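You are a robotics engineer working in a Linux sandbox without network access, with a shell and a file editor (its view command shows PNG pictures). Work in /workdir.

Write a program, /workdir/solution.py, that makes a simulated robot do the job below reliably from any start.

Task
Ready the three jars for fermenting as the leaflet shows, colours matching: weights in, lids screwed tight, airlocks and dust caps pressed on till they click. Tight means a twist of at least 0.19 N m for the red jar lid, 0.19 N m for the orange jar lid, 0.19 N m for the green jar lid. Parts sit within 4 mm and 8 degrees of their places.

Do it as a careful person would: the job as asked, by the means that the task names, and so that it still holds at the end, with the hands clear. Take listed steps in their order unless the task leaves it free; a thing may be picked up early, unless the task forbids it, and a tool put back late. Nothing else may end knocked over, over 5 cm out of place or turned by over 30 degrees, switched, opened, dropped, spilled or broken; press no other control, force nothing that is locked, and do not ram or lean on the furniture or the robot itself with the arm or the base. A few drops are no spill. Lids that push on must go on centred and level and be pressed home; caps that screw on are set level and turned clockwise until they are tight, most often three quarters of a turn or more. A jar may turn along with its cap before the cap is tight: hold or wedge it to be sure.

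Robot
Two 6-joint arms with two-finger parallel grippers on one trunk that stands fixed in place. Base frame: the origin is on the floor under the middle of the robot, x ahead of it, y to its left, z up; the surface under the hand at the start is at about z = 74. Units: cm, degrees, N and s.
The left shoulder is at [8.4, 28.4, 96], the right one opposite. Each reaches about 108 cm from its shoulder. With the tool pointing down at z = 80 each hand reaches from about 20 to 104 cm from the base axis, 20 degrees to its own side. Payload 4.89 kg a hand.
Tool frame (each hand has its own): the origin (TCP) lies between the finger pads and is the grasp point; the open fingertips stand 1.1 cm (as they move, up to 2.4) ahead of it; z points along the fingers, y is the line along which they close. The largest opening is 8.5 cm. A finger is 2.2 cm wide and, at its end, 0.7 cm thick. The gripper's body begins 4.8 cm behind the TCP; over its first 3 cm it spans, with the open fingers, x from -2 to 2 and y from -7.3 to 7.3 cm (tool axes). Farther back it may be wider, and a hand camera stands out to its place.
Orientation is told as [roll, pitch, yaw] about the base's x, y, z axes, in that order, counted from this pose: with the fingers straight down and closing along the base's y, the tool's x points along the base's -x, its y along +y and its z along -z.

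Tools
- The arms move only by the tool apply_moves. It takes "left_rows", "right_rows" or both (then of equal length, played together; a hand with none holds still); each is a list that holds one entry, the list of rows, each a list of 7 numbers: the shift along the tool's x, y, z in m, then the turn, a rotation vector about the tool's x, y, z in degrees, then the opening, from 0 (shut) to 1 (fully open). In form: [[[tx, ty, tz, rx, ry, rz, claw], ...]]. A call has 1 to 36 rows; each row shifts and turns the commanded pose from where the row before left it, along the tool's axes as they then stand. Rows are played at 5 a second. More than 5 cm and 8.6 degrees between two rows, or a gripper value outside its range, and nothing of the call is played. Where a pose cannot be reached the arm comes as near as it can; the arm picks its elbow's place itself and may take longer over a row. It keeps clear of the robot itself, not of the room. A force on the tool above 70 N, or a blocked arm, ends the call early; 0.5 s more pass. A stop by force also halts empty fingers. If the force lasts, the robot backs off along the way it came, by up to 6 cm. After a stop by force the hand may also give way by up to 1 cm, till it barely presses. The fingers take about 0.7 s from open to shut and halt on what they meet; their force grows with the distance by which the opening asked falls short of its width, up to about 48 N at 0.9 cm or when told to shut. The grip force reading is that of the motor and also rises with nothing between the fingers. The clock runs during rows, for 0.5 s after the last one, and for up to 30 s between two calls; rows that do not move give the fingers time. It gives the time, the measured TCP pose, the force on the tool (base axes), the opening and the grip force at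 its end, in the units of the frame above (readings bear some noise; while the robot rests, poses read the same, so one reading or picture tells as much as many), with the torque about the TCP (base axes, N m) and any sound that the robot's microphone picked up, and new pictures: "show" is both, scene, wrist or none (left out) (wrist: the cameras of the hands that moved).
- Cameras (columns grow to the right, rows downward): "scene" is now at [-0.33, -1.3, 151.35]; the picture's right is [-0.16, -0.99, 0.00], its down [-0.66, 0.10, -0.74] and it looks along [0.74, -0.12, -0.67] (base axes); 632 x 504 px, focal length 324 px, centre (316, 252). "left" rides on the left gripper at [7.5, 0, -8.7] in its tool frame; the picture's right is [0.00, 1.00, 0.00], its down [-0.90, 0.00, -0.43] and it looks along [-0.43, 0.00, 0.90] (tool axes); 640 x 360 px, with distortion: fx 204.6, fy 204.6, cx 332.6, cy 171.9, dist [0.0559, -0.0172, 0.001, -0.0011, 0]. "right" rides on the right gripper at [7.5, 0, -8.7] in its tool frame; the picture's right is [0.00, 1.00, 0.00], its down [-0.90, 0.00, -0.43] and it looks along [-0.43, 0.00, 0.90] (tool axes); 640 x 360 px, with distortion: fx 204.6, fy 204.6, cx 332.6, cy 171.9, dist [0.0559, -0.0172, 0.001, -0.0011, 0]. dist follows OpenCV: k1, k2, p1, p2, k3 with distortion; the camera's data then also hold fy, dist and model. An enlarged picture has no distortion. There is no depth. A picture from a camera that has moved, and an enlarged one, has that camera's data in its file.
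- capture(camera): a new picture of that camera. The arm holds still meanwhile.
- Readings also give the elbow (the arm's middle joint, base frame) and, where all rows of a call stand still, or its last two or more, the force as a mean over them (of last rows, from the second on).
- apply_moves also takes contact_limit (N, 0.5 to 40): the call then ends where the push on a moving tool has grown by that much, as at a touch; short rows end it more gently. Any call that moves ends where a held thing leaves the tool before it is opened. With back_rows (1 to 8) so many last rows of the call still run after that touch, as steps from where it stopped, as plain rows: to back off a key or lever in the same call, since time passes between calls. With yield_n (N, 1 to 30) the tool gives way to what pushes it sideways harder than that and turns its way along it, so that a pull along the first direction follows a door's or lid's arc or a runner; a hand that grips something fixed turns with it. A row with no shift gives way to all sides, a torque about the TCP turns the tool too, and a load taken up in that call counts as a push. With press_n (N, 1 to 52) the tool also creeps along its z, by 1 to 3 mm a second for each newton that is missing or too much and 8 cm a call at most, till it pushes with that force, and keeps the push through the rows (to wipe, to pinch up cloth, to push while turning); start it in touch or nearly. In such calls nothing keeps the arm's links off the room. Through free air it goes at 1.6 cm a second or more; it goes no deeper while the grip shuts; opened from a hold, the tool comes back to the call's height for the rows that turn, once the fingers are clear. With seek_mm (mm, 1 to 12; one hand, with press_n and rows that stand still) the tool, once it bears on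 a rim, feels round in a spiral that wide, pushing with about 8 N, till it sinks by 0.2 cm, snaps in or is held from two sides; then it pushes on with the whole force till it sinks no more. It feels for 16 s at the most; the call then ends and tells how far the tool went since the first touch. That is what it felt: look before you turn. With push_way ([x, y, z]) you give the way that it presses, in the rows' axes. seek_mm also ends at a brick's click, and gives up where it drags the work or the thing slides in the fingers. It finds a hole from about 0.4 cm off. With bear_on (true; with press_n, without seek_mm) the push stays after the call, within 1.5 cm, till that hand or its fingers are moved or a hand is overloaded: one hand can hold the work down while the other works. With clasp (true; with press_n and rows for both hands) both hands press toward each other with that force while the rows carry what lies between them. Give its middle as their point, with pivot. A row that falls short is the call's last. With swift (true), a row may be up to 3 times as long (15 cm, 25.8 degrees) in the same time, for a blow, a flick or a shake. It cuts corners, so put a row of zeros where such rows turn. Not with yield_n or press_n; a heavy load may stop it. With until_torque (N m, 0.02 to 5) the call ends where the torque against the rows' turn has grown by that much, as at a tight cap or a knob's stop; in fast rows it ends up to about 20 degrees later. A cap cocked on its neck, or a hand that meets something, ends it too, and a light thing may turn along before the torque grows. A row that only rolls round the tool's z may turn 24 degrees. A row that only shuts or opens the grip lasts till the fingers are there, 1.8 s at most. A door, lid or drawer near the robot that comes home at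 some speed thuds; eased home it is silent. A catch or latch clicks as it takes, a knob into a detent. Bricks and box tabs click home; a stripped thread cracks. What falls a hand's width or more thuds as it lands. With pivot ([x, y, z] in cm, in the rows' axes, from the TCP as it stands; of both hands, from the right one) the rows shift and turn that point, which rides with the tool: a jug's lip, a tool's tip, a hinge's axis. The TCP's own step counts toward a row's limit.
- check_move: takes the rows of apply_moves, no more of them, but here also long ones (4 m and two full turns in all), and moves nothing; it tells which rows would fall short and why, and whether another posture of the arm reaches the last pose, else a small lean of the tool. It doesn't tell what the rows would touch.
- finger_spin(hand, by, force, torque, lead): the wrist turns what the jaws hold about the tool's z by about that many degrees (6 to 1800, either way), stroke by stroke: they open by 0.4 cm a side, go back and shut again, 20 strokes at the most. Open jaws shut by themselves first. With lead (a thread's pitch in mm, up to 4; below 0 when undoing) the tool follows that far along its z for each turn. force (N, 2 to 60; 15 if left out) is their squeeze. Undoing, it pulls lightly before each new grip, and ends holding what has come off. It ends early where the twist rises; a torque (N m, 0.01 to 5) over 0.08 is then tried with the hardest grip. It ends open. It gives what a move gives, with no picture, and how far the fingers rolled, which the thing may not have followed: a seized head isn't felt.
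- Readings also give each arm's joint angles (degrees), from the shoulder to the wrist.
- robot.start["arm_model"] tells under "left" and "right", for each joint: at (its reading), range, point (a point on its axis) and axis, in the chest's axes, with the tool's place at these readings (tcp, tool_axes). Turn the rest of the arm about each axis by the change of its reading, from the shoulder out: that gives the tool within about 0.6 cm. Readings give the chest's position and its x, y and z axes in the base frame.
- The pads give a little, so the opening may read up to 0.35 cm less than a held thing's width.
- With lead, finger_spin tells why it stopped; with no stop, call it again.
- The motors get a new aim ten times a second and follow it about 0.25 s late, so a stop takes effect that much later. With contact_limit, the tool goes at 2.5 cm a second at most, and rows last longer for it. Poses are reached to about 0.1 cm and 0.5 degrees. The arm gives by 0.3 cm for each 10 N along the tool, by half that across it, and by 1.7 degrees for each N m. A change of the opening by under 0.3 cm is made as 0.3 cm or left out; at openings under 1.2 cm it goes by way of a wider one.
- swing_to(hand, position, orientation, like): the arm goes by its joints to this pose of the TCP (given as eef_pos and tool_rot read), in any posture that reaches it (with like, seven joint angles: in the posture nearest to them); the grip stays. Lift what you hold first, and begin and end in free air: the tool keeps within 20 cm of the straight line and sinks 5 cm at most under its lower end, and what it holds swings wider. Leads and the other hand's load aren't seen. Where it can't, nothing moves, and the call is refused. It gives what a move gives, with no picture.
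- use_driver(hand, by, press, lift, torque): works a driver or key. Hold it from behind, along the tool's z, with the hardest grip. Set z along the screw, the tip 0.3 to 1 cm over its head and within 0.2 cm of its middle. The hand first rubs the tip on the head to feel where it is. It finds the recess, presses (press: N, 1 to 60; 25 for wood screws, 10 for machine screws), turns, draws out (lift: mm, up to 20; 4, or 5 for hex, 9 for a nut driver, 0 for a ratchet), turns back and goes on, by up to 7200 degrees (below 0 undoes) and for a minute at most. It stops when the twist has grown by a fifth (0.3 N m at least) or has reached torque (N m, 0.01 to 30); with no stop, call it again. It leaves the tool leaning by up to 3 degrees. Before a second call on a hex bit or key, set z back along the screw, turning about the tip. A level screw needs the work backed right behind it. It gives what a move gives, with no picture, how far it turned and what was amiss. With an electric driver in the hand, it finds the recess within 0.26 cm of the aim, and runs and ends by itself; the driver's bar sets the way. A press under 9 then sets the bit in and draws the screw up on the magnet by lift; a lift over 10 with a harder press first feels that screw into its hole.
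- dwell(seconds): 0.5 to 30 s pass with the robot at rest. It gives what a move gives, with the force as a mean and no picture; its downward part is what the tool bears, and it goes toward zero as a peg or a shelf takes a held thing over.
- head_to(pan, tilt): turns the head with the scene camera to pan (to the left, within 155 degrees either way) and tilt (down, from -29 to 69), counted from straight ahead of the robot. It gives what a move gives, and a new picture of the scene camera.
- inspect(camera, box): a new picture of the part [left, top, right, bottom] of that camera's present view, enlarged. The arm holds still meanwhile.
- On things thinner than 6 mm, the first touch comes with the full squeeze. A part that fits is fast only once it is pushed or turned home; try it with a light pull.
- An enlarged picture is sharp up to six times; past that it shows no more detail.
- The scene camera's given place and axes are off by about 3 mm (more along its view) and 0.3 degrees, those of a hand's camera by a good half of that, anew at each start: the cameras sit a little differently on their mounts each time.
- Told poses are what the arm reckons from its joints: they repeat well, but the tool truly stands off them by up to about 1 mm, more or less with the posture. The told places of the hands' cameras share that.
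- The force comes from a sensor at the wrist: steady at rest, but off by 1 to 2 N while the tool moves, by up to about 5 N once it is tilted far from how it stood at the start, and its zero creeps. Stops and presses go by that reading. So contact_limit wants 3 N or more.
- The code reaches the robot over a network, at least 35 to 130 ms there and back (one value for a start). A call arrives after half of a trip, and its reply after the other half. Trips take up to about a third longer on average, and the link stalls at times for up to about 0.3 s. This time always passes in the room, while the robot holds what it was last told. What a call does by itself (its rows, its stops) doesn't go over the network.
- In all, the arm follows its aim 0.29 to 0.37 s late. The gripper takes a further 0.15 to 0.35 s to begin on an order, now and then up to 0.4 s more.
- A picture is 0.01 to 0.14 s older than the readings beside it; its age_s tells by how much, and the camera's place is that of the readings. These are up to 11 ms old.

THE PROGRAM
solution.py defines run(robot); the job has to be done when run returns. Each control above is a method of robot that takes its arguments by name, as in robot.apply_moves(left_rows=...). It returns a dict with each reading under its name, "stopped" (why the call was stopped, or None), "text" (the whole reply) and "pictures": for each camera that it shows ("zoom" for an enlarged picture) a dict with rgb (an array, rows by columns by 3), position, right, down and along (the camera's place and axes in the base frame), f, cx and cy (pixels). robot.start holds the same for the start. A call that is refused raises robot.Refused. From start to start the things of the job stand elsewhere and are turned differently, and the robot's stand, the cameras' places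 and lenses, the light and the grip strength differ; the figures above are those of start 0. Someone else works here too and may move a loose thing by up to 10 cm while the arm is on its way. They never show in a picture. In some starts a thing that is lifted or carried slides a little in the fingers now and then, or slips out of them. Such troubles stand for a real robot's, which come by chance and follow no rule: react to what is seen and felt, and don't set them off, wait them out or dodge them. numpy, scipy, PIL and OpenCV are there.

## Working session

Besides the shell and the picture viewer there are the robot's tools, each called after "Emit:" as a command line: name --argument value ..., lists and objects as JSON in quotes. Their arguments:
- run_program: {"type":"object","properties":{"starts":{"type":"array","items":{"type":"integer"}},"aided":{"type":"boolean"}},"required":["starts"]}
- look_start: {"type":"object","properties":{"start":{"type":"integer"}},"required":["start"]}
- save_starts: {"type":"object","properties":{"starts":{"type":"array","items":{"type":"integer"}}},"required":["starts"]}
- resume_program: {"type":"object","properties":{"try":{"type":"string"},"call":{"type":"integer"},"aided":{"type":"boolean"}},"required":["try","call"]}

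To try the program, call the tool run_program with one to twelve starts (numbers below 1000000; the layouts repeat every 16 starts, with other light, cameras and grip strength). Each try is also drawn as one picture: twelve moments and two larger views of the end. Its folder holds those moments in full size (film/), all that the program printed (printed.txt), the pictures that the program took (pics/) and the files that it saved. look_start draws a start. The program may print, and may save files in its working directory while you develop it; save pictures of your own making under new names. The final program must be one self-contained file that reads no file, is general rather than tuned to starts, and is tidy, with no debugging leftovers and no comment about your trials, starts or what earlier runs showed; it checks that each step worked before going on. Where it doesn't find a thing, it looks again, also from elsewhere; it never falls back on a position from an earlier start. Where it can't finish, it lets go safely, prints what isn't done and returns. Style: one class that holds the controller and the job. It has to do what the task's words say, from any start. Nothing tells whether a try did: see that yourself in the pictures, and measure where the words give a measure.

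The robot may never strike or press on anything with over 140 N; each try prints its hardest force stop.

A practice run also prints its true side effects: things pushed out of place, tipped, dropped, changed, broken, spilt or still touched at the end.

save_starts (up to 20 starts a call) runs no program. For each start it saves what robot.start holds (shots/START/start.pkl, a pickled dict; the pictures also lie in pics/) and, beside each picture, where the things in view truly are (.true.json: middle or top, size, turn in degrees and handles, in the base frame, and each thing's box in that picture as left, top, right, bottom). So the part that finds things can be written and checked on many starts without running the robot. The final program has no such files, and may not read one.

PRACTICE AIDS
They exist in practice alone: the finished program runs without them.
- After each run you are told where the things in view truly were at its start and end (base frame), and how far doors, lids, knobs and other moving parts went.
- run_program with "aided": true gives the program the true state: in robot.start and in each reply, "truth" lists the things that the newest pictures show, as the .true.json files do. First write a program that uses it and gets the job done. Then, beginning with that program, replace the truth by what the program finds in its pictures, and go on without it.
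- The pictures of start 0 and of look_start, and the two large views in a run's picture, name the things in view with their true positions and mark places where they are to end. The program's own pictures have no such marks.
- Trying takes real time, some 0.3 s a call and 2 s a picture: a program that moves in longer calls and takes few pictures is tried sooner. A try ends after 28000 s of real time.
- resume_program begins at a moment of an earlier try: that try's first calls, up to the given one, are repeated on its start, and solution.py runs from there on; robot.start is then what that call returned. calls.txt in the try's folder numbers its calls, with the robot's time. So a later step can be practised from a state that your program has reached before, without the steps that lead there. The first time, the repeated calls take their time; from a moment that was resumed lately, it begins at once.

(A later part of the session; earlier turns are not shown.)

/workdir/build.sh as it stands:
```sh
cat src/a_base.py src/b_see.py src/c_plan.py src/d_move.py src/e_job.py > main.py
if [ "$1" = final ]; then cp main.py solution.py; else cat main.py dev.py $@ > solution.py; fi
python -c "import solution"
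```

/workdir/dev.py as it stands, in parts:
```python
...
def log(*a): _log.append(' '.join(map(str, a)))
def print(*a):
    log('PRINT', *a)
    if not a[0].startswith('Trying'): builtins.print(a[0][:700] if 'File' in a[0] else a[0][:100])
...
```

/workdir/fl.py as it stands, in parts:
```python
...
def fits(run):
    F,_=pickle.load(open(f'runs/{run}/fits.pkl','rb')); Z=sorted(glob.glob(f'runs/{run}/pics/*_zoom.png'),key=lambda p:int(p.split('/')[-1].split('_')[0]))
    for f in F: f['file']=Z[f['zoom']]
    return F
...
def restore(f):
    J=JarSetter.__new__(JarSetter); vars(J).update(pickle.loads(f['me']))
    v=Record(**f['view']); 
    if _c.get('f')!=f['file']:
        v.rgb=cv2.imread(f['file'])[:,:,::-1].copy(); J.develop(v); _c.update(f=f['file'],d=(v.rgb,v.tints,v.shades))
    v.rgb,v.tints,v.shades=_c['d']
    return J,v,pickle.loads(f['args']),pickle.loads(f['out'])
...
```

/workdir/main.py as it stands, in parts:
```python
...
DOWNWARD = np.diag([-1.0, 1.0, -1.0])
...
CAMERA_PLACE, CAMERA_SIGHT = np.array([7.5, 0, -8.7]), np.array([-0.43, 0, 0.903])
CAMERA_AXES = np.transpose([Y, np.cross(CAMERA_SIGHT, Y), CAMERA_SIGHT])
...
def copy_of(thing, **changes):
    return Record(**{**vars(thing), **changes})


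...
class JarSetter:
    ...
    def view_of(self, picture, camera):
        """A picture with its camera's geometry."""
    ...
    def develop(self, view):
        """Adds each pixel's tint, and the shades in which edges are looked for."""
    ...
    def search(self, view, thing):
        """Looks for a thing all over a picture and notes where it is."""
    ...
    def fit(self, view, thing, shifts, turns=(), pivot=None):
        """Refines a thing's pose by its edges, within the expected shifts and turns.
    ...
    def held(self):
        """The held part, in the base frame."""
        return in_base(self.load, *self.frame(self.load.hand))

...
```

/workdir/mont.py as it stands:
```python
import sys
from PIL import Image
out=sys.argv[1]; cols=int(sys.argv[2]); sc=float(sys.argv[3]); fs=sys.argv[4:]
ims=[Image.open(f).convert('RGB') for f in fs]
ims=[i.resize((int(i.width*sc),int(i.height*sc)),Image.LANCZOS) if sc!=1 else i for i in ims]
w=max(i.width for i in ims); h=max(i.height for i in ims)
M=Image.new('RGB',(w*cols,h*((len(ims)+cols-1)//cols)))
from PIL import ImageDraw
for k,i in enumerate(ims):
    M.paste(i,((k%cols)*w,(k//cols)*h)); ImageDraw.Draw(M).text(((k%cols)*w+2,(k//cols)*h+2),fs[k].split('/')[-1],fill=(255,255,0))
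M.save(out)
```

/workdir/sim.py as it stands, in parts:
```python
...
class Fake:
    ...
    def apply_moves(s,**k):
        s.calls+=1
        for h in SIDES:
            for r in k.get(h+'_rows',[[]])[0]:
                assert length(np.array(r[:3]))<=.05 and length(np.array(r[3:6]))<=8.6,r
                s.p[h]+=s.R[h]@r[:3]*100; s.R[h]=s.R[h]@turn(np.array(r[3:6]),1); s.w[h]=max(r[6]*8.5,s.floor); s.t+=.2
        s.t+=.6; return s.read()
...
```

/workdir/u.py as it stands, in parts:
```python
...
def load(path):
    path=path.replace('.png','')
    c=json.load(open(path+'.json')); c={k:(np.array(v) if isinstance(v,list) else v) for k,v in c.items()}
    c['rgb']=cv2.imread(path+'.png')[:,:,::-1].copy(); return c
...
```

View /workdir/runs/029_start113/film.png

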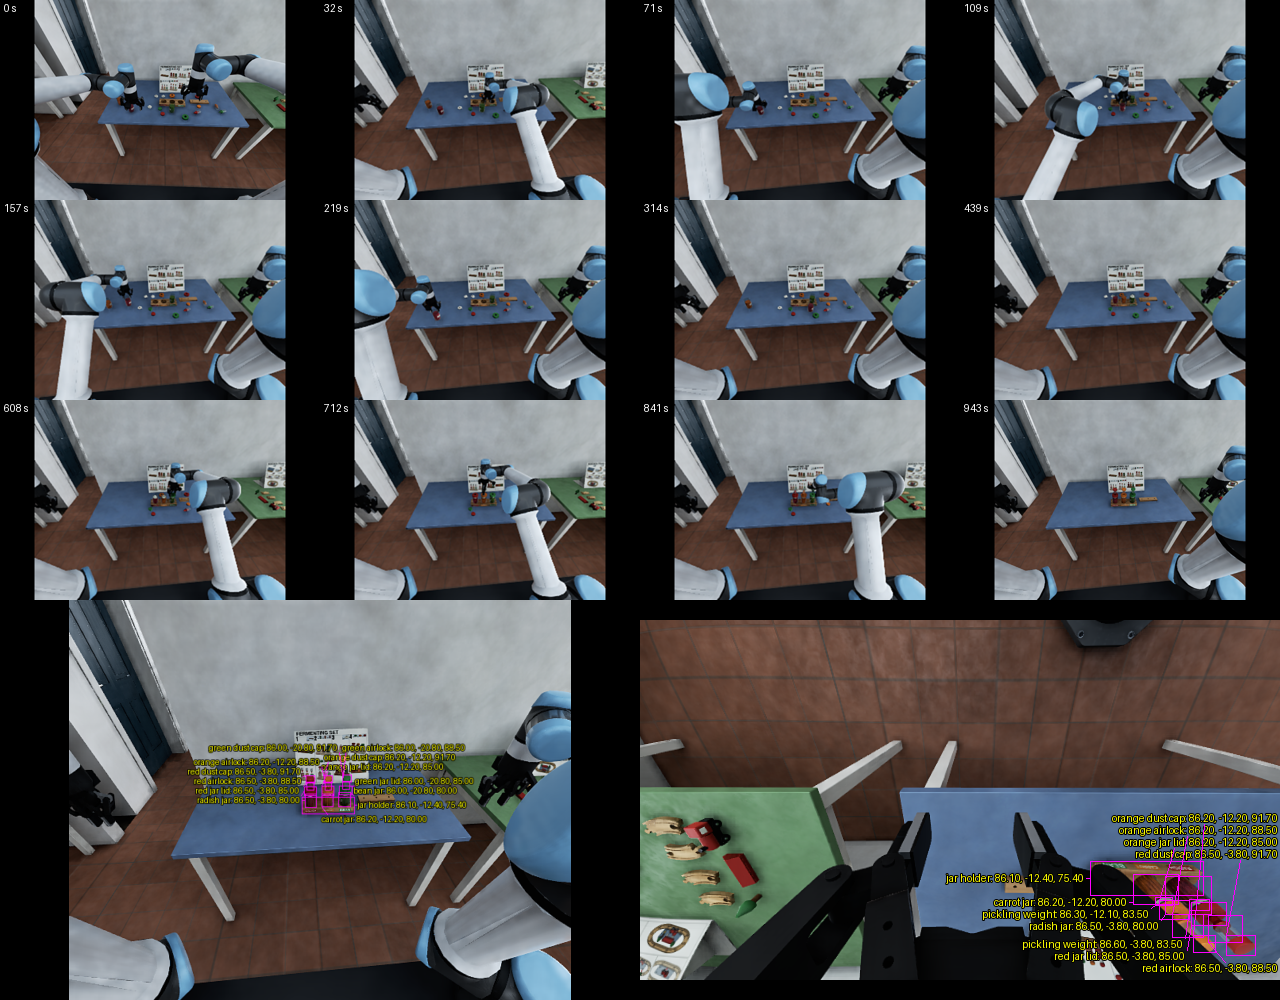

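```bash
cd /workdir && ls runs/029_start113/pics/*.png | sed -n 14,40p | xargs -n1 basename | tr '\n' ' '; f=$(ls runs/029_start113/pics/*_zoom.png | sed -n 12,23p); python mont.py v/a.png 4 0.5 $f; ./build.sh
```

```text
031_zoom.png 038_zoom.png 044_zoom.png 048_zoom.png 052_zoom.png 062_zoom.png 076_zoom.png 080_zoom.png 091_zoom.png 102_zoom.png 113_zoom.png 123_zoom.png 134_zoom.png 144_zoom.png 155_zoom.png 165_zoom.png 175_zoom.png 185_zoom.png 195_zoom.png 205_zoom.png 214_zoom.png 215_zoom.png 216_zoom.png 218_zoom.png 221_zoom.png 227_zoom.png 232_zoom.png 
```

View /workdir/v/a.png

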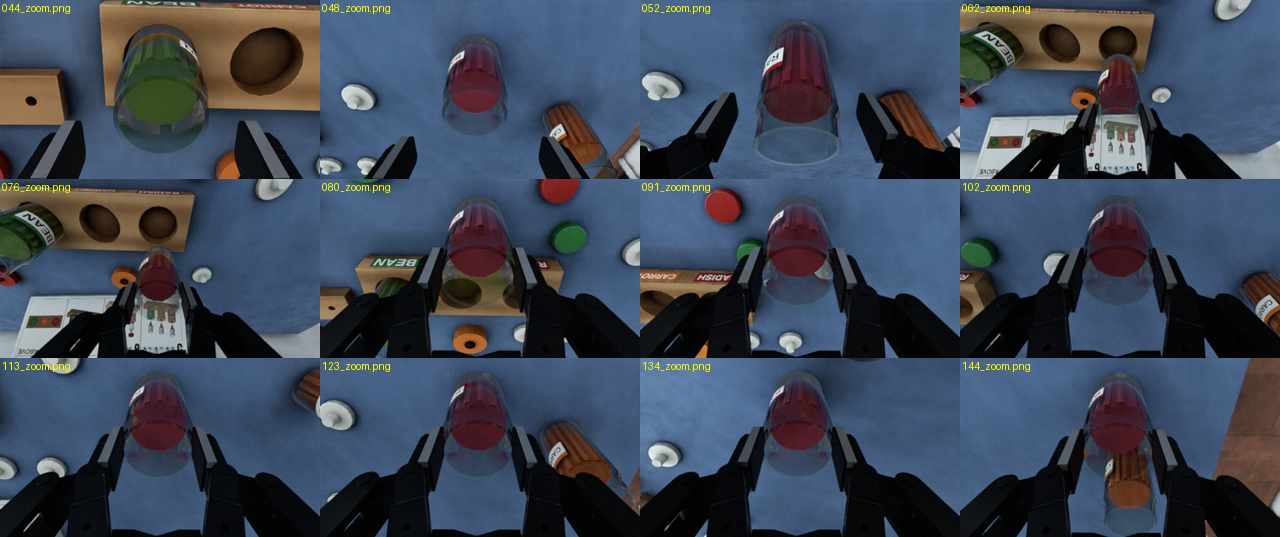

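Emit:
run_program --starts '[113]' --aided true

```text
start 113: the program ran to its end; ended at 683 s after 361 calls; force stops 0; side effects: none; picture: runs/030_start113/film.png
truly, at the start (base frame, cm): jar holder middle [86.8, -10.7, 75.4], turned -92.0 degrees; radish jar middle [74.9, 28.3, 79.2], turned -21.0 degrees; pickling weight middle [80.8, 11.6, 75.1], turned 167.0 degrees; carrot jar middle [84.2, 41.2, 79.2], turned 0.0 degrees; pickling weight middle [98.1, -1.8, 75.1], turned 79.0 degrees; bean jar middle [75.5, -9.7, 79.2], turned -163.0 degrees; pickling weight middle [98.2, 6.0, 75.1], turned -2.0 degrees; red jar lid middle [98.5, -39.7, 74.9], turned -157.0 degrees; red airlock middle [73.8, -33.0, 75.6], turned -70.0 degrees; red dust cap middle [71.6, -1.2, 74.7], turned -143.0 degrees; orange jar lid middle [99.2, -11.6, 74.9], turned -67.0 degrees; orange airlock middle [82.3, -54.2, 75.6], turned -179.0 degrees; orange dust cap middle [82.8, -37.1, 74.7], turned 63.0 degrees; green jar lid middle [68.2, -21.5, 74.9], turned -41.0 degrees; green airlock middle [75.5, -56.8, 75.6], turned -73.0 degrees; green dust cap middle [78.4, 1.4, 74.7], turned -169.0 degrees
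truly, at the end (base frame, cm): jar holder middle [86.0, -12.2, 75.4], turned -92.0 degrees; radish jar middle [86.5, -3.5, 80.0], turned -33.0 degrees; pickling weight middle [85.9, -20.5, 83.5], turned 152.0 degrees; carrot jar middle [86.2, -12.0, 80.0], turned -121.0 degrees; pickling weight middle [86.6, -3.5, 83.5], turned -8.0 degrees; bean jar middle [85.9, -20.5, 80.0], turned -177.0 degrees; pickling weight middle [86.2, -12.0, 83.5], turned -17.0 degrees; red jar lid middle [86.5, -3.5, 85.0], turned 146.0 degrees; red airlock middle [86.5, -3.5, 88.5], turned 180.0 degrees; red dust cap middle [86.5, -3.5, 91.7], turned -143.0 degrees; orange jar lid middle [86.2, -12.0, 85.0], turned 173.0 degrees; orange airlock middle [86.2, -12.0, 88.5], turned 173.0 degrees; orange dust cap middle [86.2, -12.0, 91.7], turned 3.0 degrees; green jar lid middle [85.9, -20.5, 85.0], turned 172.0 degrees; green airlock middle [85.9, -20.5, 88.5], turned -180.0 degrees; green dust cap middle [85.9, -20.5, 91.7], turned 177.0 degrees
real 808s cpu 26s mishaps 0 slips 0 {'red': 'jwlac', 'orange': 'jwlac', 'green': 'jwlac'}
```

```bash
cd /workdir; cat > solution.py <<'E'
def run(robot):
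    def show(tag, r): print(tag, r['time_s'], r['left_eef_pos'], r['left_tool_rot'], 'F', r['left_ft_force'], r['left_moment'], r['left_width'], r['left_grip_force'], (r.get('stopped') or '')[:150])
    show('start', robot.start)
    for k in range(3): show('dwell', robot.dwell(seconds=0.5))
    for k in range(3): show('cap', robot.apply_moves(left_rows=[[[0, 0, 0.0001, 0, 0, 0, 0]]]))
    for k in range(3): show('down4', robot.apply_moves(left_rows=[[[0, 0, 0.0045, 0, 0, 0, 0]] * 2], contact_limit=4))
    for k in range(4): show('down3', robot.apply_moves(left_rows=[[[0, 0, 0.0012, 0, 0, 0, 0]] * 8], contact_limit=3))
    for j in range(3):
        show('up', robot.apply_moves(left_rows=[[[0, 0, -0.01, 0, 0, 0, 0]] * 4]))
        show('down4', robot.apply_moves(left_rows=[[[0, 0, 0.0045, 0, 0, 0, 0]] * 7], contact_limit=4))
        show('down3', robot.apply_moves(left_rows=[[[0, 0, 0.0012, 0, 0, 0, 0]] * 15], contact_limit=3))
E
```

```text
(no output)
```

Emit:
resume_program --try "029_start113" --call 71 --aided true

```text
start 113: the program ran to its end; ended at 158 s after 22 calls; force stops 0; side effects: pickle jar radish is still touched; picture: runs/031_start113/film.png
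truly, at the start (base frame, cm): jar holder middle [86.8, -10.7, 75.4], turned -92.0 degrees; radish jar middle [74.9, 28.3, 79.2], turned -21.0 degrees; pickling weight middle [80.8, 11.6, 75.1], turned 167.0 degrees; carrot jar middle [84.2, 41.2, 79.2], turned 0.0 degrees; pickling weight middle [98.1, -1.8, 75.1], turned 79.0 degrees; bean jar middle [75.5, -9.7, 79.2], turned -163.0 degrees; pickling weight middle [98.2, 6.0, 75.1], turned -2.0 degrees; red jar lid middle [98.5, -39.7, 74.9], turned -157.0 degrees; red airlock middle [73.8, -33.0, 75.6], turned -70.0 degrees; red dust cap middle [71.6, -1.2, 74.7], turned -143.0 degrees; orange jar lid middle [99.2, -11.6, 74.9], turned -67.0 degrees; orange airlock middle [82.3, -54.2, 75.6], turned -179.0 degrees; orange dust cap middle [82.8, -37.1, 74.7], turned 63.0 degrees; green jar lid middle [68.2, -21.5, 74.9], turned -41.0 degrees; green airlock middle [75.5, -56.8, 75.6], turned -73.0 degrees; green dust cap middle [78.4, 1.4, 74.7], turned -169.0 degrees
truly, at the end (base frame, cm): jar holder middle [85.9, -12.4, 75.4], turned -92.0 degrees; radish jar middle [72.6, 7.5, 79.3], turned -15.0 degrees; pickling weight middle [80.8, 11.6, 75.1], turned 167.0 degrees; pickling weight middle [98.1, -1.8, 75.1], turned 79.0 degrees; bean jar middle [85.8, -20.8, 80.0], turned -163.0 degrees; pickling weight middle [98.2, 6.0, 75.1], turned -2.0 degrees; red jar lid middle [98.5, -39.7, 74.9], turned -157.0 degrees; red airlock middle [73.8, -33.0, 75.6], turned -70.0 degrees; red dust cap middle [71.6, -1.2, 74.7], turned -143.0 degrees; orange jar lid middle [99.2, -11.6, 74.9], turned -67.0 degrees; orange airlock middle [82.3, -54.2, 75.6], turned -179.0 degrees; orange dust cap middle [82.8, -37.1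, 74.7], turned 63.0 degrees; green jar lid middle [68.2, -21.5, 74.9], turned -41.0 degrees; green airlock middle [75.5, -56.8, 75.6], turned -73.0 degrees; green dust cap middle [78.4, 1.4, 74.7], turned -169.0 degrees
n row 2 (left hand): the force on the tool changed by as much as was asked; the commanded pose now lies on the row's line, as far along as th
down3 136.2 [72.09, 7.55, 84.83] [-0.1, -1.5, 0.0] F [0.6, 0.7, -3.1] [-0.12, 0.08, 0.01] 4.83 35.0 stopped in row 3 (left hand): the force on the tool changed by as much as was asked; the commanded pose now lies on the row's line, as far along as th
down3 137.4 [72.09, 7.55, 84.83] [-0.1, -1.5, 0.0] F [0.6, 0.4, -3.2] [-0.08, 0.09, 0.01] 4.83 35.5 stopped in row 3 (left hand): the force on the tool changed by as much as was asked; the commanded pose now lies on the row's line, as far along as th
down3 138.6 [72.09, 7.55, 84.83] [-0.1, -1.5, 0.0] F [0.5, 0.6, -2.6] [-0.12, 0.11, 0.01] 4.83 35.3 stopped in row 3 (left hand): the force on the tool changed by as much as was asked; the commanded pose now lies on the row's line, as far along as th
down3 139.8 [72.09, 7.55, 84.83] [-0.1, -1.5, 0.0] F [0.2, 1.0, -3.0] [-0.18, 0.04, 0.01] 4.83 35.6 stopped in row 3 (left hand): the force on the tool changed by as much as was asked; the commanded pose now lies on the row's line, as far along as th
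up 141.2 [71.96, 7.53, 88.82] [-0.1, -1.5, 0.0] F [0.0, 0.7, -4.4] [-0.11, 0.01, -0.01] 4.83 34.9 
down4 143.3 [72.02, 7.53, 85.7] [-0.1, -1.5, 0.0] F [-0.1, 0.8, -2.9] [-0.13, 0.01, 0.01] 4.83 35.8 
down3 145.8 [72.05, 7.52, 84.84] [-0.1, -1.5, 0.0] F [0.1, 0.4, -2.7] [-0.08, 0.01, 0.01] 4.83 35.4 stopped in row 10 (left hand): the force on the tool changed by as much as was asked; the commanded pose now lies on the row's line, as far along as t
up 147.3 [71.92, 7.54, 88.87] [-0.1, -1.5, 0.0] F [0.3, 0.3, -4.2] [-0.07, 0.06, 0.0] 4.83 35.3 
down4 149.3 [72.01, 7.54, 85.68] [-0.1, -1.5, 0.0] F [0.2, 0.8, -3.7] [-0.13, 0.05, 0.01] 4.83 34.5 
down3 151.9 [72.05, 7.49, 84.85] [-0.1, -1.5, 0.0] F [0.5, 0.8, -2.9] [-0.17, 0.09, 0.01] 4.83 35.0 stopped in row 10 (left hand): the force on the tool changed by as much as was asked; the commanded pose now lies on the row's line, as far along as t
up 153.3 [71.9, 7.54, 88.81] [-0.1, -1.5, 0.0] F [-0.2, 0.3, -3.9] [-0.06, -0.01, -0.01] 4.83 36.0 
down4 155.4 [72.03, 7.55, 85.64] [-0.1, -1.5, 0.0] F [-0.1, 0.3, -3.8] [-0.05, 0.0, 0.02] 4.83 35.1 
down3 158.0 [72.05, 7.51, 84.85] [-0.2, -1.5, 0.0] F [-0.4, 0.5, -3.2] [-0.12, -0.01, 0.01] 4.83 35.2 stopped in row 10 (left hand): the force on the tool changed by as much as was asked; the commanded pose now lies on the row's line, as far along as t
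```

```bash
cd /workdir && ./build.sh; python - <<'E'
import glob,re,numpy as np
for d in sorted(glob.glob('runs/0[12]*_*/log.txt')):
    if d[5:8] in('015','016','017','019') or d[5:8]<'013': continue
    for l in open(d):
        m=re.search(r'check_load .*prior err \[(.*?)\] tilt ([\d.]+)/(\d+)',l)
        if m and (np.linalg.norm(np.array(m.group(1).split(),float))>0.38 or abs(float(m.group(2))-float(m.group(3)))>5): print(d[5:-8],re.sub(' +',' ',l.strip())[:150])
E
cat runs/029_start113/pics/080_zoom.json | head -c 700; cat u.py; cat vf.py
```

```text
013_start20 fit27 z22 check_load green jar q0.68 d[ 0.19 -0. -0.14] err [-0.58 0.01 -0.13] tilt 0.0/0 prior err [-0.77 0.02 0.01] tilt 0.0/0
013_start20 fit28 z22 check_load green jar q0.72 d[ 0.49 -0.01 -0.3 ] err [-0.28 0.01 -0.29] tilt 1.7/0 prior err [-0.77 0.02 0.01] tilt 0.0/0
013_start20 fit29 z22 check_load green jar q0.86 d[ 0.85 0.04 -0.51] err [ 0.08 0.06 -0.5 ] tilt 0.4/0 prior err [-0.77 0.02 0.01] tilt 0.0/0
013_start20 fit36 z24 check_load green jar q0.98 d[ 0.02 0.01 -0. ] err [ 0.08 0.07 -0.49] tilt 0.0/1 prior err [ 0.06 0.06 -0.49] tilt 0.0/1
013_start20 fit37 z24 check_load green jar q0.98 d[ 0.04 0.02 -0.01] err [ 0.1 0.08 -0.5 ] tilt 0.4/1 prior err [ 0.06 0.06 -0.49] tilt 0.0/1
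013_start20 fit38 z24 check_load green jar q0.99 d[ 0.05 0.02 -0.01] err [ 0.1 0.08 -0.5 ] tilt 0.4/1 prior err [ 0.06 0.06 -0.49] tilt 0.0/1
013_start20 fit45 z26 check_load green jar q1.07 d[ 0. 0. -0.] err [ 0.09 0.09 -0.51] tilt 0.1/0 prior err [ 0.09 0.08 -0.51] tilt 0.1/0
013_start20 fit46 z26 check_load green jar q1.06 d[ 0.05 0. -0.02] err [ 0.15 0.09 -0.52] tilt 0.5/0 prior err [ 0.09 0.08 -0.51] tilt 0.1/0
013_start20 fit47 z26 check_load green jar q1.05 d[ 0.06 0. -0.02] err [ 0.15 0.09 -0.52] tilt 0.4/0 prior err [ 0.09 0.08 -0.51] tilt 0.1/0
013_start20 fit54 z28 check_load green jar q1.03 d[-0. -0. -0.] err [ 0.01 0.1 -0.53] tilt 0.1/0 prior err [ 0.01 0.11 -0.53] tilt 0.1/0
013_start20 fit55 z28 check_load green jar q1.04 d[ 0.04 -0. -0.01] err [ 0.06 0.1 -0.54] tilt 0.5/0 prior err [ 0.01 0.11 -0.53] tilt 0.1/0
013_start20 fit56 z28 check_load green jar q1.02 d[ 0.04 -0. -0.01] err [ 0.06 0.1 -0.54] tilt 0.4/0 prior err [ 0.01 0.11 -0.53] tilt 0.1/0
013_start20 fit63 z30 check_load green jar q1.05 d[ 0.01 0. -0.01] err [ 0.11 0.06 -0.54] tilt 0.1/0 prior err [ 0.09 0.05 -0.52] tilt 0.1/0
013_start20 fit64 z30 check_load green jar q1.03 d[ 0.08 -0. -0.03] err [ 0.18 0.05 -0.55] tilt 0.5/0 prior err [ 0.09 0.05 -0.52] tilt 0.1/0
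013_start20 fit65 z30 check_load green jar q1.03 d[ 0.08 -0. -0.03] err [ 0.18 0.05 -0.55] tilt 0.5/0 prior err [ 0.09 0.05 -0.52] tilt 0.1/0
013_start20 fit70 z33 check_load green jar q0.97 d[-0.05 0.08 -0.42] err [-0.01 -0.04 0.13] tilt 0.1/0 prior err [ 0.03 -0.12 0.55] tilt 0.1/0
013_start20 fit71 z33 check_load green jar q0.99 d[-0.05 0.1 -0.43] err [-0.02 -0.03 0.12] tilt 0.2/0 prior err [ 0.03 -0.12 0.55] tilt 0.1/0
013_start20 fit72 z33 check_load green jar q0.98 d[-0.06 0.1 -0.43] err [-0.02 -0.03 0.12] tilt 0.2/0 prior err [ 0.03 -0.12 0.55] tilt 0.1/0
014_start16 fit165 z79 check_load red cap q0.70 d[-0.16 0.03 0.15] err [-0.53 -0.01 0.38] tilt 0.1/2 prior err [-0.37 -0.04 0.23] tilt 0.1/2
014_start16 fit166 z79 check_load red cap q0.67 d[-0.13 0.02 0.09] err [-0.5 -0.02 0.32] tilt 1.3/2 prior err [-0.37 -0.04 0.23] tilt 0.1/2
014_start16 fit167 z79 check_load red cap q0.68 d[-0.76 0.01 0.65] err [-1.13 -0.03 0.88] tilt 4.7/2 prior err [-0.37 -0.04 0.23] tilt 0.1/2
014_start16 fit169 z80 check_load red cap q0.69 d[ 0.02 -0.02 -0.01] err [-0.49 0.04 0.31] tilt 0.1/3 prior err [-0.51 0.05 0.32] tilt 0.1/3
014_start16 fit170 z80 check_load red cap q0.69 d[ 0.11 -0.02 -0.09] err [-0.4 0.04 0.22] tilt 1.0/3 prior err [-0.51 0.05 0.32] tilt 0.1/3
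014_start16 fit171 z80 check_load red cap q0.54 d[-1.16 -0.04 0.91] err [-1.67 0.02 1.22] tilt 6.2/3 prior err [-0.51 0.05 0.32] tilt 0.1/3
014_start19 fit24 z16 check_load red jar q0.98 d[-0.39 0.41 0.11] err [ 0.1 -0.05 0.14] tilt 0.0/0 prior err [ 0.49 -0.46 0.03] tilt 0.0/0
014_start19 fit25 z16 check_load red jar q0.99 d[-0.5 0.51 0.12] err [-0.01 0.05 0.15] tilt 0.0/0 prior err [ 0.49 -0.46 0.03] tilt 0.0/0
014_start19 fit26 z16 check_load red jar q1.03 d[-0.53 0.54 0.12] err [-0.04 0.08 0.15] tilt 0.1/0 prior err [ 0.49 -0.46 0.03] tilt 0.0/0
014_start22 fit136 z70 check_load green airlock q0.32 d[-0.03 -0.01 -0.02] err [-0.05 -0.07 0.53] tilt 0.2/1 prior err [-0.03 -0.06 0.55] tilt 0.2/1
014_start22 fit137 z70 check_load green airlock q0.83 d[ 0.02 0.01 -0.6 ] err [-0.01 -0.05 -0.05] tilt 0.3/1 prior err [-0.03 -0.06 0.55] tilt 0.2/1
014_start22 fit138 z70 check_load green airlock q0.84 d[ 0.02 0.01 -0.6 ] err [-0.01 -0.05 -0.05] tilt 0.3/1 prior err [-0.03 -0.06 0.55] tilt 0.2/1
014_start23 fit143 z72 check_load red cap q0.73 d[ 0.04 -0.01 -0.42] err [-0.02 0.01 0.01] tilt 0.4/0 prior err [-0.06 0.01 0.43] tilt 0.4/0
014_start23 fit144 z72 check_load red cap q0.76 d[ 0.04 -0.03 -0.46] err [-0.02 -0.02 -0.03] tilt 0.3/0 prior err [-0.06 0.01 0.43] tilt 0.4/0
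014_start23 fit145 z72 check_load red cap q0.76 d[ 0.04 -0.04 -0.47] err [-0.02 -0.02 -0.04] tilt 0.2/0 prior err [-0.06 0.01 0.43] tilt 0.4/0
014_start28 fit7 z8 check_load orange cap q0.58 d[-0.19 -0.02 -0.27] err [-0.44 0.03 0.31] tilt 0.3/4 prior err [-0.25 0.05 0.58] tilt 0.3/4
014_start28 fit8 z8 check_load orange cap q0.86 d[ 0.1 -0. -0.71] err [-0.15 0.05 -0.13] tilt 3.3/4 prior err [-0.25 0.05 0.58] tilt 0.3/4
014_start28 fit9 z8 check_load orange cap q0.86 d[ 0.11 -0. -0.71] err [-0.15 0.05 -0.13] tilt 3.3/4 prior err [-0.25 0.05 0.58] tilt 0.3/4
020_start45 fit22 z15 check_load red jar q0.42 d[ 0.02 0.05 -0.01] err [-0.01 -0.26 0.75] tilt 0.1/2 prior err [-0.03 -0.31 0.76] tilt 0.1/2
020_start45 fit23 z15 check_load red jar q0.90 d[-0.05 0.16 -0.76] err [-0.08 -0.15 0. ] tilt 2.0/2 prior err [-0.03 -0.31 0.76] tilt 0.1/2
020_start45 fit24 z15 check_load red jar q0.89 d[-0.05 0.16 -0.76] err [-0.08 -0.14 -0. ] tilt 2.1/2 prior err [-0.03 -0.31 0.76] tilt 0.1/2
020_start45 fit98 z49 check_load red lid q0.36 d[-0.07 0.16 0.15] err [-0.09 0.14 -0.48] tilt 0.3/1 prior err [-0.01 -0.03 -0.63] tilt 0.3/1
020_start45 fit99 z49 check_load red lid q0.82 d[ 0.02 -0.02 0.69] err [ 0.01 -0.05 0.06] tilt 1.1/1 prior err [-0.01 -0.03 -0.63] tilt 0.3/1
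020_start45 fit100 z49 check_load red lid q0.81 d[ 0.02 -0.02 0.69] err [ 0.01 -0.05 0.06] tilt 1.1/1 prior err [-0.01 -0.03 -0.63] tilt 0.3/1
020_start51 fit109 z56 check_load green airlock q0.38 d[-0.03 -0.01 0. ] err [-0.05 -0.06 -0.58] tilt 0.1/0 prior err [-0.01 -0.06 -0.58] tilt 0.1/0
020_start51 fit110 z56 check_load green airlock q0.81 d[0.1 0.03 0.6 ] err [ 0.08 -0.03 0.01] tilt 0.6/0 prior err [-0.01 -0.06 -0.58] tilt 0.1/0
020_start51 fit111 z56 check_load green airlock q0.81 d[0.1 0.03 0.6 ] err [ 0.09 -0.02 0.02] tilt 0.6/0 prior err [-0.01 -0.06 -0.58] tilt 0.1/0
020_start53 fit159 z79 check_load green cap q0.73 d[0.07 0.01 0.42] err [ 0.06 0.03 -0.1 ] tilt 0.0/1 prior err [-0.01 0.02 -0.52] tilt 0.0/1
020_start53 fit160 z79 check_load green cap q0.89 d[-0.03 0.01 0.61] err [-0.05 0.03 0.09] tilt 3.3/1 prior err [-0.01 0.02 -0.52] tilt 0.0/1
020_start53 fit161 z79 check_load green cap q0.90 d[-0.05 0.01 0.63] err [-0.06 0.03 0.11] tilt 3.5/1 prior err [-0.01 0.02 -0.52] tilt 0.0/1
020_start54 fit18 z16 check_load green jar q0.45 d[-0.01 0.02 -0.03] err [-0.03 -0.08 0.36] tilt 0.2/0 prior err [-0.01 -0.1 0.39] tilt 0.2/0
020_start54 fit19 z16 check_load green jar q0.78 d[-0.03 0. -0.45] err [-0.04 -0.1 -0.06] tilt 0.5/0 prior err [-0.01 -0.1 0.39] tilt 0.2/0
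020_start54 fit20 z16 check_load green jar q0.78 d[-0.01 0. -0.45] err [-0.02 -0.1 -0.06] tilt 0.4/0 prior err [-0.01 -0.1 0.39] tilt 0.2/0
020_start54 fit140 z71 check_load green airlock q0.26 d[-0. -0.01 0.01] err [ 0. -0.07 -0.48] tilt 0.3/1 prior err [ 0.01 -0.06 -0.49] tilt 0.3/1
020_start54 fit141 z71 check_load green airlock q0.61 d[0.12 0.02 0.42] err [ 0.12 -0.04 -0.08] tilt 0.5/1 prior err [ 0.01 -0.06 -0.49] tilt 0.3/1
020_start54 fit142 z71 check_load green airlock q0.60 d[0.12 0.02 0.42] err [ 0.13 -0.04 -0.07] tilt 0.5/1 prior err [ 0.01 -0.06 -0.49] tilt 0.3/1
021_start57 fit119 z59 check_load green airlock q0.79 d[ 0.03 -0. -0.32] err [ 0.16 -0.07 0.18] tilt 0.4/0 prior err [ 0.13 -0.07 0.5 ] tilt 0.4/0
021_start57 fit120 z59 check_load green airlock q0.80 d[-0.03 -0. -0.35] err [ 0.1 -0.07 0.15] tilt 1.1/0 prior err [ 0.13 -0.07 0.5 ] tilt 0.4/0
021_start57 fit121 z59 check_load green airlock q0.81 d[-0.04 -0. -0.35] err [ 0.09 -0.07 0.15] tilt 1.1/0 prior err [ 0.13 -0.07 0.5 ] tilt 0.4/0
021_start58 fit15 z12 check_load orange jar q0.37 d[-0.02 0.05 -0.13] err [-0.01 0.07 0.25] tilt 0.2/1 prior err [0.01 0.02 0.38] tilt 0.2/1
021_start58 fit16 z12 check_load orange jar q0.79 d[ 0. -0. -0.38] err [0.02 0.02 0. ] tilt 0.3/1 prior err [0.01 0.02 0.38] tilt 0.2/1
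021_start58 fit17 z12 check_load orange jar q0.78 d[ 0.01 -0.01 -0.38] err [ 0.02 0.01 -0. ] tilt 0.4/1 prior err [0.01 0.02 0.38] tilt 0.2/1
021_start63 fit81 z39 check_load green lid q0.25 d[-0.02 0.01 0.01] err [-0. 0.01 -0.63] tilt 0.4/0 prior err [ 0.02 0. -0.64] tilt 0.4/0
021_start63 fit82 z39 check_load green lid q0.79 d[-0.01 0.03 0.79] err [0.01 0.03 0.15] tilt 0.5/0 prior err [ 0.02 0. -0.64] tilt 0.4/0
021_start63 fit83 z39 check_load green lid q0.80 d[-0.02 0.03 0.8 ] err [0.01 0.03 0.16] tilt 0.5/0 prior err [ 0.02 0. -0.64] tilt 0.4/0
021_start63 fit135 z65 check_load orange airlock q0.71 d[ 0.12 -0. -0.28] err [0.1 0.01 0.14] tilt 0.5/0 prior err [-0.03 0.01 0.42] tilt 0.5/0
021_start63 fit136 z65 check_load orange airlock q0.75 d[ 0.12 0. -0.3 ] err [0.1 0.01 0.12] tilt 1.3/0 prior err [-0.03 0.01 0.42] tilt 0.5/0
021_start63 fit137 z65 check_load orange airlock q0.74 d[ 0.12 0. -0.3 ] err [0.09 0.01 0.12] tilt 1.3/0 prior err [-0.03 0.01 0.42] tilt 0.5/0
022_start56 fit10 z10 check_load red airlock q0.74 d[-0.35 0.01 -0.07] err [ 0.23 0.02 -0.03] tilt 89.8/90 prior err [0.58 0.01 0.04] tilt 89.8/90
022_start56 fit11 z10 check_load red airlock q0.82 d[-0.49 0.02 -0.02] err [0.09 0.02 0.01] tilt 89.5/90 prior err [0.58 0.01 0.04] tilt 89.8/90
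022_start56 fit12 z10 check_load red airlock q0.83 d[-0.5 0.02 -0.02] err [0.08 0.02 0.02] tilt 89.5/90 prior err [0.58 0.01 0.04] tilt 89.8/90
022_start70 fit140 z73 check_load green airlock q0.26 d[ 0.01 -0.02 0.03] err [ 0.04 -0.03 0.7 ] tilt 0.3/0 prior err [ 0.03 -0.01 0.67] tilt 0.3/0
022_start70 fit141 z73 check_load green airlock q0.82 d[ 0. -0.04 -0.63] err [ 0.03 -0.04 0.04] tilt 0.3/0 prior err [ 0.03 -0.01 0.67] tilt 0.3/0
022_start70 fit142 z73 check_load green airlock q0.82 d[ 0. -0.04 -0.63] err [ 0.03 -0.04 0.04] tilt 0.3/0 prior err [ 0.03 -0.01 0.67] tilt 0.3/0
022_start73 fit118 z60 check_load green airlock q0.40 d[ 0.02 -0.02 0. ] err [-0.05 0.01 -0.45] tilt 0.4/1 prior err [-0.07 0.03 -0.45] tilt 0.4/1
022_start73 fit119 z60 check_load green airlock q0.74 d[ 0.11 -0.01 0.42] err [ 0.04 0.02 -0.03] tilt 0.9/1 prior err [-0.07 0.03 -0.45] tilt 0.4/1
022_start73 fit120 z60 check_load green airlock q0.74 d[ 0.12 -0.01 0.42] err [ 0.05 0.02 -0.03] tilt 0.9/1 prior err [-0.07 0.03 -0.45] tilt 0.4/1
022_start76 fit141 z69 check_load orange airlock q0.69 d[-0.13 -0.02 0.06] err [ 0.25 -0.07 0.18] tilt 0.1/2 prior err [ 0.37 -0.05 0.12] tilt 0.1/2
022_start76 fit142 z69 check_load orange airlock q0.81 d[-0.21 -0.02 0.02] err [ 0.16 -0.07 0.14] tilt 2.8/2 prior err [ 0.37 -0.05 0.12] tilt 0.1/2
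022_start76 fit143 z69 check_load orange airlock q0.81 d[-0.22 -0.02 0.02] err [ 0.16 -0.07 0.14] tilt 2.9/2 prior err [ 0.37 -0.05 0.12] tilt 0.1/2
022_start77 fit87 z45 check_load red lid q0.39 d[-0.08 0.16 0.14] err [-0.1 0.13 -0.53] tilt 0.3/0 prior err [-0.02 -0.03 -0.67] tilt 0.3/0
022_start77 fit88 z45 check_load red lid q0.87 d[ 0.01 -0.02 0.69] err [-0.01 -0.05 0.02] tilt 0.5/0 prior err [-0.02 -0.03 -0.67] tilt 0.3/0
022_start77 fit89 z45 check_load red lid q0.88 d[ 0.01 -0.02 0.7 ] err [-0.01 -0.05 0.03] tilt 0.6/0 prior err [-0.02 -0.03 -0.67] tilt 0.3/0
024_start79 fit27 z19 check_load orange airlock q0.33 d[-0.01 0.01 -0.12] err [-0.62 0.19 -0.18] tilt 90.0/90 prior err [-0.61 0.18 -0.06] tilt 90.0/90
024_start79 fit28 z19 check_load orange airlock q0.75 d[ 0.49 -0.14 0.16] err [-0.12 0.04 0.1 ] tilt 90.6/90 prior err [-0.61 0.18 -0.06] tilt 90.0/90
024_start79 fit29 z19 check_load orange airlock q0.76 d[ 0.5 -0.14 0.15] err [-0.1 0.04 0.09] tilt 90.6/90 prior err [-0.61 0.18 -0.06] tilt 90.0/90
024_start80 fit26 z17 check_load red jar q0.61 d[ 0.02 -0.03 0.17] err [0.01 0.02 0.69] tilt 0.0/2 prior err [-0.01 0.05 0.52] tilt 0.0/2
024_start80 fit27 z17 check_load red jar q0.97 d[ 0.06 -0.02 -0.49] err [0.05 0.03 0.03] tilt 1.6/2 prior err [-0.01 0.05 0.52] tilt 0.0/2
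024_start80 fit28 z17 check_load red jar q0.97 d[ 0.06 -0.02 -0.49] err [0.06 0.03 0.03] tilt 1.6/2 prior err [-0.01 0.05 0.52] tilt 0.0/2
024_start83 fit127 z68 check_load green airlock q0.30 d[ 0.03 -0. 0.01] err [-0. 0.07 -0.66] tilt 0.1/1 prior err [-0.03 0.07 -0.66] tilt 0.1/1
024_start83 fit128 z68 check_load green airlock q0.78 d[ 0.13 -0. 0.58] err [ 0.1 0.07 -0.08] tilt 0.9/1 prior err [-0.03 0.07 -0.66] tilt 0.1/1
024_start83 fit129 z68 check_load green airlock q0.78 d[ 0.13 -0. 0.58] err [ 0.1 0.07 -0.08] tilt 0.9/1 prior err [-0.03 0.07 -0.66] tilt 0.1/1
024_start86 fit134 z69 check_load green airlock q0.33 d[ 0.02 -0. -0.09] err [-0.02 -0.04 0.5 ] tilt 0.1/0 prior err [-0.05 -0.04 0.59] tilt 0.1/0
024_start86 fit135 z69 check_load green airlock q0.81 d[ 0.04 0. -0.67] err [-0.01 -0.03 -0.08] tilt 0.5/0 prior err [-0.05 -0.04 0.59] tilt 0.1/0
024_start86 fit136 z69 check_load green airlock q0.83 d[ 0.05 0.01 -0.68] err [ 0. -0.03 -0.09] tilt 0.6/0 prior err [-0.05 -0.04 0.59] tilt 0.1/0
024_start89 fit130 z69 check_load green cap q0.76 d[0.05 0. 0.31] err [ 0.05 -0.03 -0.12] tilt 0.0/0 prior err [-0. -0.03 -0.43] tilt 0.0/0
024_start89 fit131 z69 check_load green cap q0.79 d[ 0.02 -0. 0.36] err [ 0.02 -0.03 -0.07] tilt 0.6/0 prior err [-0. -0.03 -0.43] tilt 0.0/0
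024_start89 fit132 z69 check_load green cap q0.79 d[0.01 0. 0.38] err [ 0.01 -0.03 -0.05] tilt 0.5/0 prior err [-0. -0.03 -0.43] tilt 0.0/0
026_start111 fit44 z24 check_load red lid q0.69 d[-0.2 0.02 0.37] err [ 0.01 -0.05 0. ] tilt 0.1/1 prior err [ 0.22 -0.07 -0.37] tilt 0.1/1
026_start111 fit45 z24 check_load red lid q0.86 d[-0.27 0.02 0.42] err [-0.05 -0.05 0.04] tilt 0.4/1 prior err [ 0.22 -0.07 -0.37] tilt 0.1/1
026_start111 fit46 z24 check_load red lid q0.86 d[-0.28 0.02 0.42] err [-0.06 -0.05 0.05] tilt 0.4/1 prior err [ 0.22 -0.07 -0.37] tilt 0.1/1
028_start100 fit70 z37 check_load green lid q0.82 d[0. 0. 0.35] err [ 0.06 -0.04 -0.03] tilt 0.3/0 prior err [ 0.06 -0.04 -0.38] tilt 0.3/0
028_start100 fit71 z37 check_load green lid q0.85 d[ 0.02 -0.03 0.4 ] err [ 0.08 -0.07 0.02] tilt 0.1/0 prior err [ 0.06 -0.04 -0.38] tilt 0.3/0
028_start100 fit72 z37 check_load green lid q0.85 d[ 0.02 -0.03 0.41] err [ 0.08 -0.07 0.03] tilt 0.1/0 prior err [ 0.06 -0.04 -0.38] tilt 0.3/0
028_start102 fit135 z70 check_load green airlock q0.46 d[ 0.03 -0.01 0.01] err [-0.1 0.06 0.39] tilt 0.1/1 prior err [-0.13 0.06 0.38] tilt 0.1/1
028_start102 fit136 z70 check_load green airlock q0.85 d[ 0.08 -0. -0.41] err [-0.05 0.06 -0.03] tilt 0.1/1 prior err [-0.13 0.06 0.38] tilt 0.1/1
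028_start102 fit137 z70 check_load green airlock q0.85 d[ 0.09 -0. -0.41] err [-0.04 0.06 -0.03] tilt 0.2/1 prior err [-0.13 0.06 0.38] tilt 0.1/1
028_start94 fit31 z19 check_load orange jar q0.50 d[ 0.02 -0. 0.11] err [ 0.02 -0.01 0.83] tilt 0.3/1 prior err [ 0. -0.01 0.72] tilt 0.3/1
028_start94 fit32 z19 check_load orange jar q0.86 d[-0.05 0.03 -0.67] err [-0.05 0.02 0.05] tilt 0.9/1 prior err [ 0. -0.01 0.72] tilt 0.3/1
028_start94 fit33 z19 check_load orange jar q0.87 d[-0.06 0.04 -0.67] err [-0.06 0.03 0.05] tilt 1.0/1 prior err [ 0. -0.01 0.72] tilt 0.3/1
028_start99 fit110 z57 check_load green airlock q0.34 d[-0.03 -0. -0.13] err [-0.04 -0.03 -0.7 ] tilt 0.2/0 prior err [-0.01 -0.03 -0.56] tilt 0.2/0
028_start99 fit111 z57 check_load green airlock q0.86 d[0.09 0.03 0.55] err [ 0.08 0. -0.01] tilt 0.9/0 prior err [-0.01 -0.03 -0.56] tilt 0.2/0
028_start99 fit112 z57 check_load green airlock q0.86 d[0.09 0.03 0.55] err [ 0.08 0. -0.01] tilt 0.9/0 prior err [-0.01 -0.03 -0.56] tilt 0.2/0
028_start99 fit118 z59 check_load green airlock q0.69 d[-0.04 -0.01 -0.32] err [0.16 0.07 0.04] tilt 0.4/0 prior err [0.2 0.08 0.35] tilt 0.4/0
028_start99 fit119 z59 check_load green airlock q0.78 d[-0.11 -0.03 -0.35] err [0.09 0.06 0. ] tilt 1.5/0 prior err [0.2 0.08 0.35] tilt 0.4/0
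028_start99 fit120 z59 check_load green airlock q0.76 d[-0.11 -0.03 -0.35] err [0.09 0.06 0. ] tilt 1.4/0 prior err [0.2 0.08 0.35] tilt 0.4/0
{"position": [66.98, -9.99, 94.43], "right": [0.0093, 1.0, 0.003], "down": [0.8903, -0.0097, 0.4553], "along": [0.4553, -0.0016, -0.8903], "f": 361.5, "cx": 318.4, "cy": 94.9, "age_s": 0.035}import json,numpy as np,cv2
def load(path):
    path=path.replace('.png','')
    c=json.load(open(path+'.json')); c={k:(np.array(v) if isinstance(v,list) else v) for k,v in c.items()}
    c['rgb']=cv2.imread(path+'.png')[:,:,::-1].copy(); return c
def proj(c,P):
    v=(np.asarray(P,float)-c['position'])@np.array([c['right'],c['down'],c['along']]).T
    x=v[...,0]/v[...,2]; y=v[...,1]/v[...,2]
    if 'dist' in c:
        k1,k2,p1,p2,k3=c['dist']; r=x*x+y*y; g=1+k1*r+k2*r*r
        x,y=x*g+2*p1*x*y+p2*(r+2*x*x),y*g+p1*(r+2*y*y)+2*p2*x*y
    return np.stack([c['cx']+c['f']*x-.5,c['cy']+c['f']*y-.5],-1)
def rect(c,o,a,b,ra,rb,s,gam=1):
    A,Bq=np.meshgrid(np.arange(ra[0],ra[1],1/s),np.arange(rb[0],rb[1],1/s))
    uv=proj(c,np.array(o)+A[...,None]*np.array(a)+Bq[...,None]*np.array(b)).astype(np.float32)
    im=cv2.remap(c['rgb'],uv[...,0],uv[...,1],cv2.INTER_CUBIC)[:,:,::-1]
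    im=(255*(im/255.)**gam).astype(np.uint8).copy(); g=im.copy()
    for x in range(int(np.ceil(ra[0])),int(ra[1])+1):
        X=int(round((x-ra[0])*s)); cv2.line(g,(X,0),(X,9999),(0,255,255),1); cv2.putText(im,str(x),(X+1,10),0,.35,(0,0,255))
    for y in range(int(np.ceil(rb[0])),int(rb[1])+1):
        Y=int(round((y-rb[0])*s)); cv2.line(g,(0,Y),(9999,Y),(0,255,255),1); cv2.putText(im,str(y),(0,Y-1),0,.35,(0,0,255))
    return cv2.addWeighted(im,.78,g,.22,0)
import glob
def truth(s):
    t={}
    for c in ('scene','left','right'):
        for x in json.load(open(f'/workdir/shots/{s%16}/pics/000_{c}.true.json'))['things']: t[(x['name'],tuple(x['centre']))]=x
    return list(t.values())
DS=[0,2,3,6,7,10,11,12,14]
def zooms(s): return sorted(glob.glob(f'/workdir/runs/011_start{s}/pics/*zoom.png'))
"""vf.py run:fit ... -> v/a.png : yellow = fitted, magenta = truth (centre shifted)"""
import sys
from fl import *
ims=[]
for a in sys.argv[1:]:
    run,i=a.split(':'); f=fits(run)[int(i)]; J,v,args,out=restore(f); t=true_of(f,out)
    T=[out]+([copy_of(args[0],pos=args[0].pos+t['centre']-middle(args[0]))] if t else [])
    im=draw(J,v,T); raw=draw(J,v,[])
    P=project(v,surface(*T))*2; lo=np.maximum(P.min(0)-40,0).astype(int); hi=(P.max(0)+40).astype(int)
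    c=np.hstack([x[lo[1]:hi[1],lo[0]:hi[0]] for x in(raw,im)]); s=min(1400/c.shape[1],500/c.shape[0]); c=cv2.resize(c,None,fx=s,fy=s,interpolation=cv2.INTER_AREA)
    ims.append(np.pad(c,((0,4),(0,1400-c.shape[1]),(0,0))))
cv2.imwrite('v/a.png',np.vstack(ims))
```

```bash
cd /workdir && cat fl.py && cat > t23.py <<'E'
from fl import *
from u import load
F=[f for f in fits('030_start113') if f['by']=='check_load' and pickle.loads(f['out']).name=='red jar']
for n in ('080','091','102','113','123','134','144','155','165'):
    J,v,args,out=restore(F[0])
    c=load(f'runs/029_start113/pics/{n}_zoom'); axes=np.transpose([c[a] for a in('right','down','along')]); rot=axes@CAMERA_AXES.T
    J.state['left_eef_pos']=c['position']-rot@CAMERA_PLACE; J.state['left_tool_rot']=Rotation.from_matrix(rot@DOWNWARD).as_euler('xyz',degrees=True); J.state['left_width']=4.83
    v=J.develop(J.view_of(c,'left')); held=J.held(); pinch=held.pos+held.pinch*held.rot[:,2]; o=[]
    for s in (0,-1.2,-2.4,1.2):
        g=copy_of(held,pos=held.pos+s*held.rot[:,2]); f,q=J.fit(v,g,rot.T*[[.6 if s==0 else .4],[.04],[.6 if s==0 else .4]],[6*rot[:,1]],pinch); o.append(f'{s}: q{q:.2f} dz{(f.pos-held.pos)[2]:.2f}')
    print(n,o)
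E
python t23.py
```

```text
"""helpers to replay logged fits"""
import pickle,glob,numpy as np,cv2
from main import *
from u import load
np.set_printoptions(precision=2,suppress=True,linewidth=200)
def tname(t):
    if t.kind == 'weight': return 'pickling weight'
    if t.kind == 'holder': return 'jar holder'
    if t.kind == 'jar': return {'red': 'radish', 'orange': 'carrot', 'green': 'bean'}[t.colour] + ' jar'
    return t.colour + {'lid': ' jar lid', 'cap': ' dust cap', 'airlock': ' airlock'}.get(t.kind, '?')
def fits(run):
    F,_=pickle.load(open(f'runs/{run}/fits.pkl','rb')); Z=sorted(glob.glob(f'runs/{run}/pics/*_zoom.png'),key=lambda p:int(p.split('/')[-1].split('_')[0]))
    for f in F: f['file']=Z[f['zoom']]
    return F
_c={}
def restore(f):
    J=JarSetter.__new__(JarSetter); vars(J).update(pickle.loads(f['me']))
    v=Record(**f['view']); 
    if _c.get('f')!=f['file']:
        v.rgb=cv2.imread(f['file'])[:,:,::-1].copy(); J.develop(v); _c.update(f=f['file'],d=(v.rgb,v.tints,v.shades))
    v.rgb,v.tints,v.shades=_c['d']
    return J,v,pickle.loads(f['args']),pickle.loads(f['out'])
def true_of(f,t):
    c=[x for x in f['truth'] if x['name']==tname(t)]
    return min(c,key=lambda x:length(x['centre']-middle(t))) if c else None
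def draw(J,v,things,cols=((0,255,255),(255,0,255),(0,255,0))):
    im=cv2.resize(v.rgb[:,:,::-1],None,fx=2,fy=2,interpolation=cv2.INTER_CUBIC)
    for t,c in zip(things,cols):
        P,_=outline(t,v.eye); P=P[J.in_sight(v,t,P)]
        for p in project(v,P): cv2.circle(im,tuple(np.round((p*2+.5)*16).astype(int).tolist()),20,c,-1,cv2.LINE_AA,4)
    return im
080 ['0: q0.51 dz-0.21', '-1.2: q0.53 dz-1.95', '-2.4: q0.82 dz-2.50', '1.2: q0.50 dz0.53']
091 ['0: q0.40 dz-0.10', '-1.2: q0.44 dz-1.92', '-2.4: q0.75 dz-2.50', '1.2: q0.48 dz1.09']
102 ['0: q0.36 dz-0.19', '-1.2: q0.77 dz-2.49', '-2.4: q0.79 dz-2.50', '1.2: q0.41 dz0.56']
113 ['0: q0.46 dz-0.19', '-1.2: q0.34 dz-1.31', '-2.4: q0.77 dz-3.10', '1.2: q0.32 dz1.22']
123 ['0: q0.49 dz-0.25', '-1.2: q0.31 dz-1.37', '-2.4: q0.80 dz-3.12', '1.2: q0.30 dz1.29']
134 ['0: q0.52 dz-0.25', '-1.2: q0.34 dz-1.41', '-2.4: q0.82 dz-3.11', '1.2: q0.30 dz1.22']
144 ['0: q0.52 dz-0.29', '-1.2: q0.42 dz-1.11', '-2.4: q0.75 dz-3.12', '1.2: q0.36 dz1.06']
155 ['0: q0.45 dz-0.29', '-1.2: q0.34 dz-1.36', '-2.4: q0.74 dz-3.09', '1.2: q0.38 dz0.91']
165 ['0: q0.51 dz-0.27', '-1.2: q0.30 dz-1.44', '-2.4: q0.80 dz-3.09', '1.2: q0.32 dz1.41']
```

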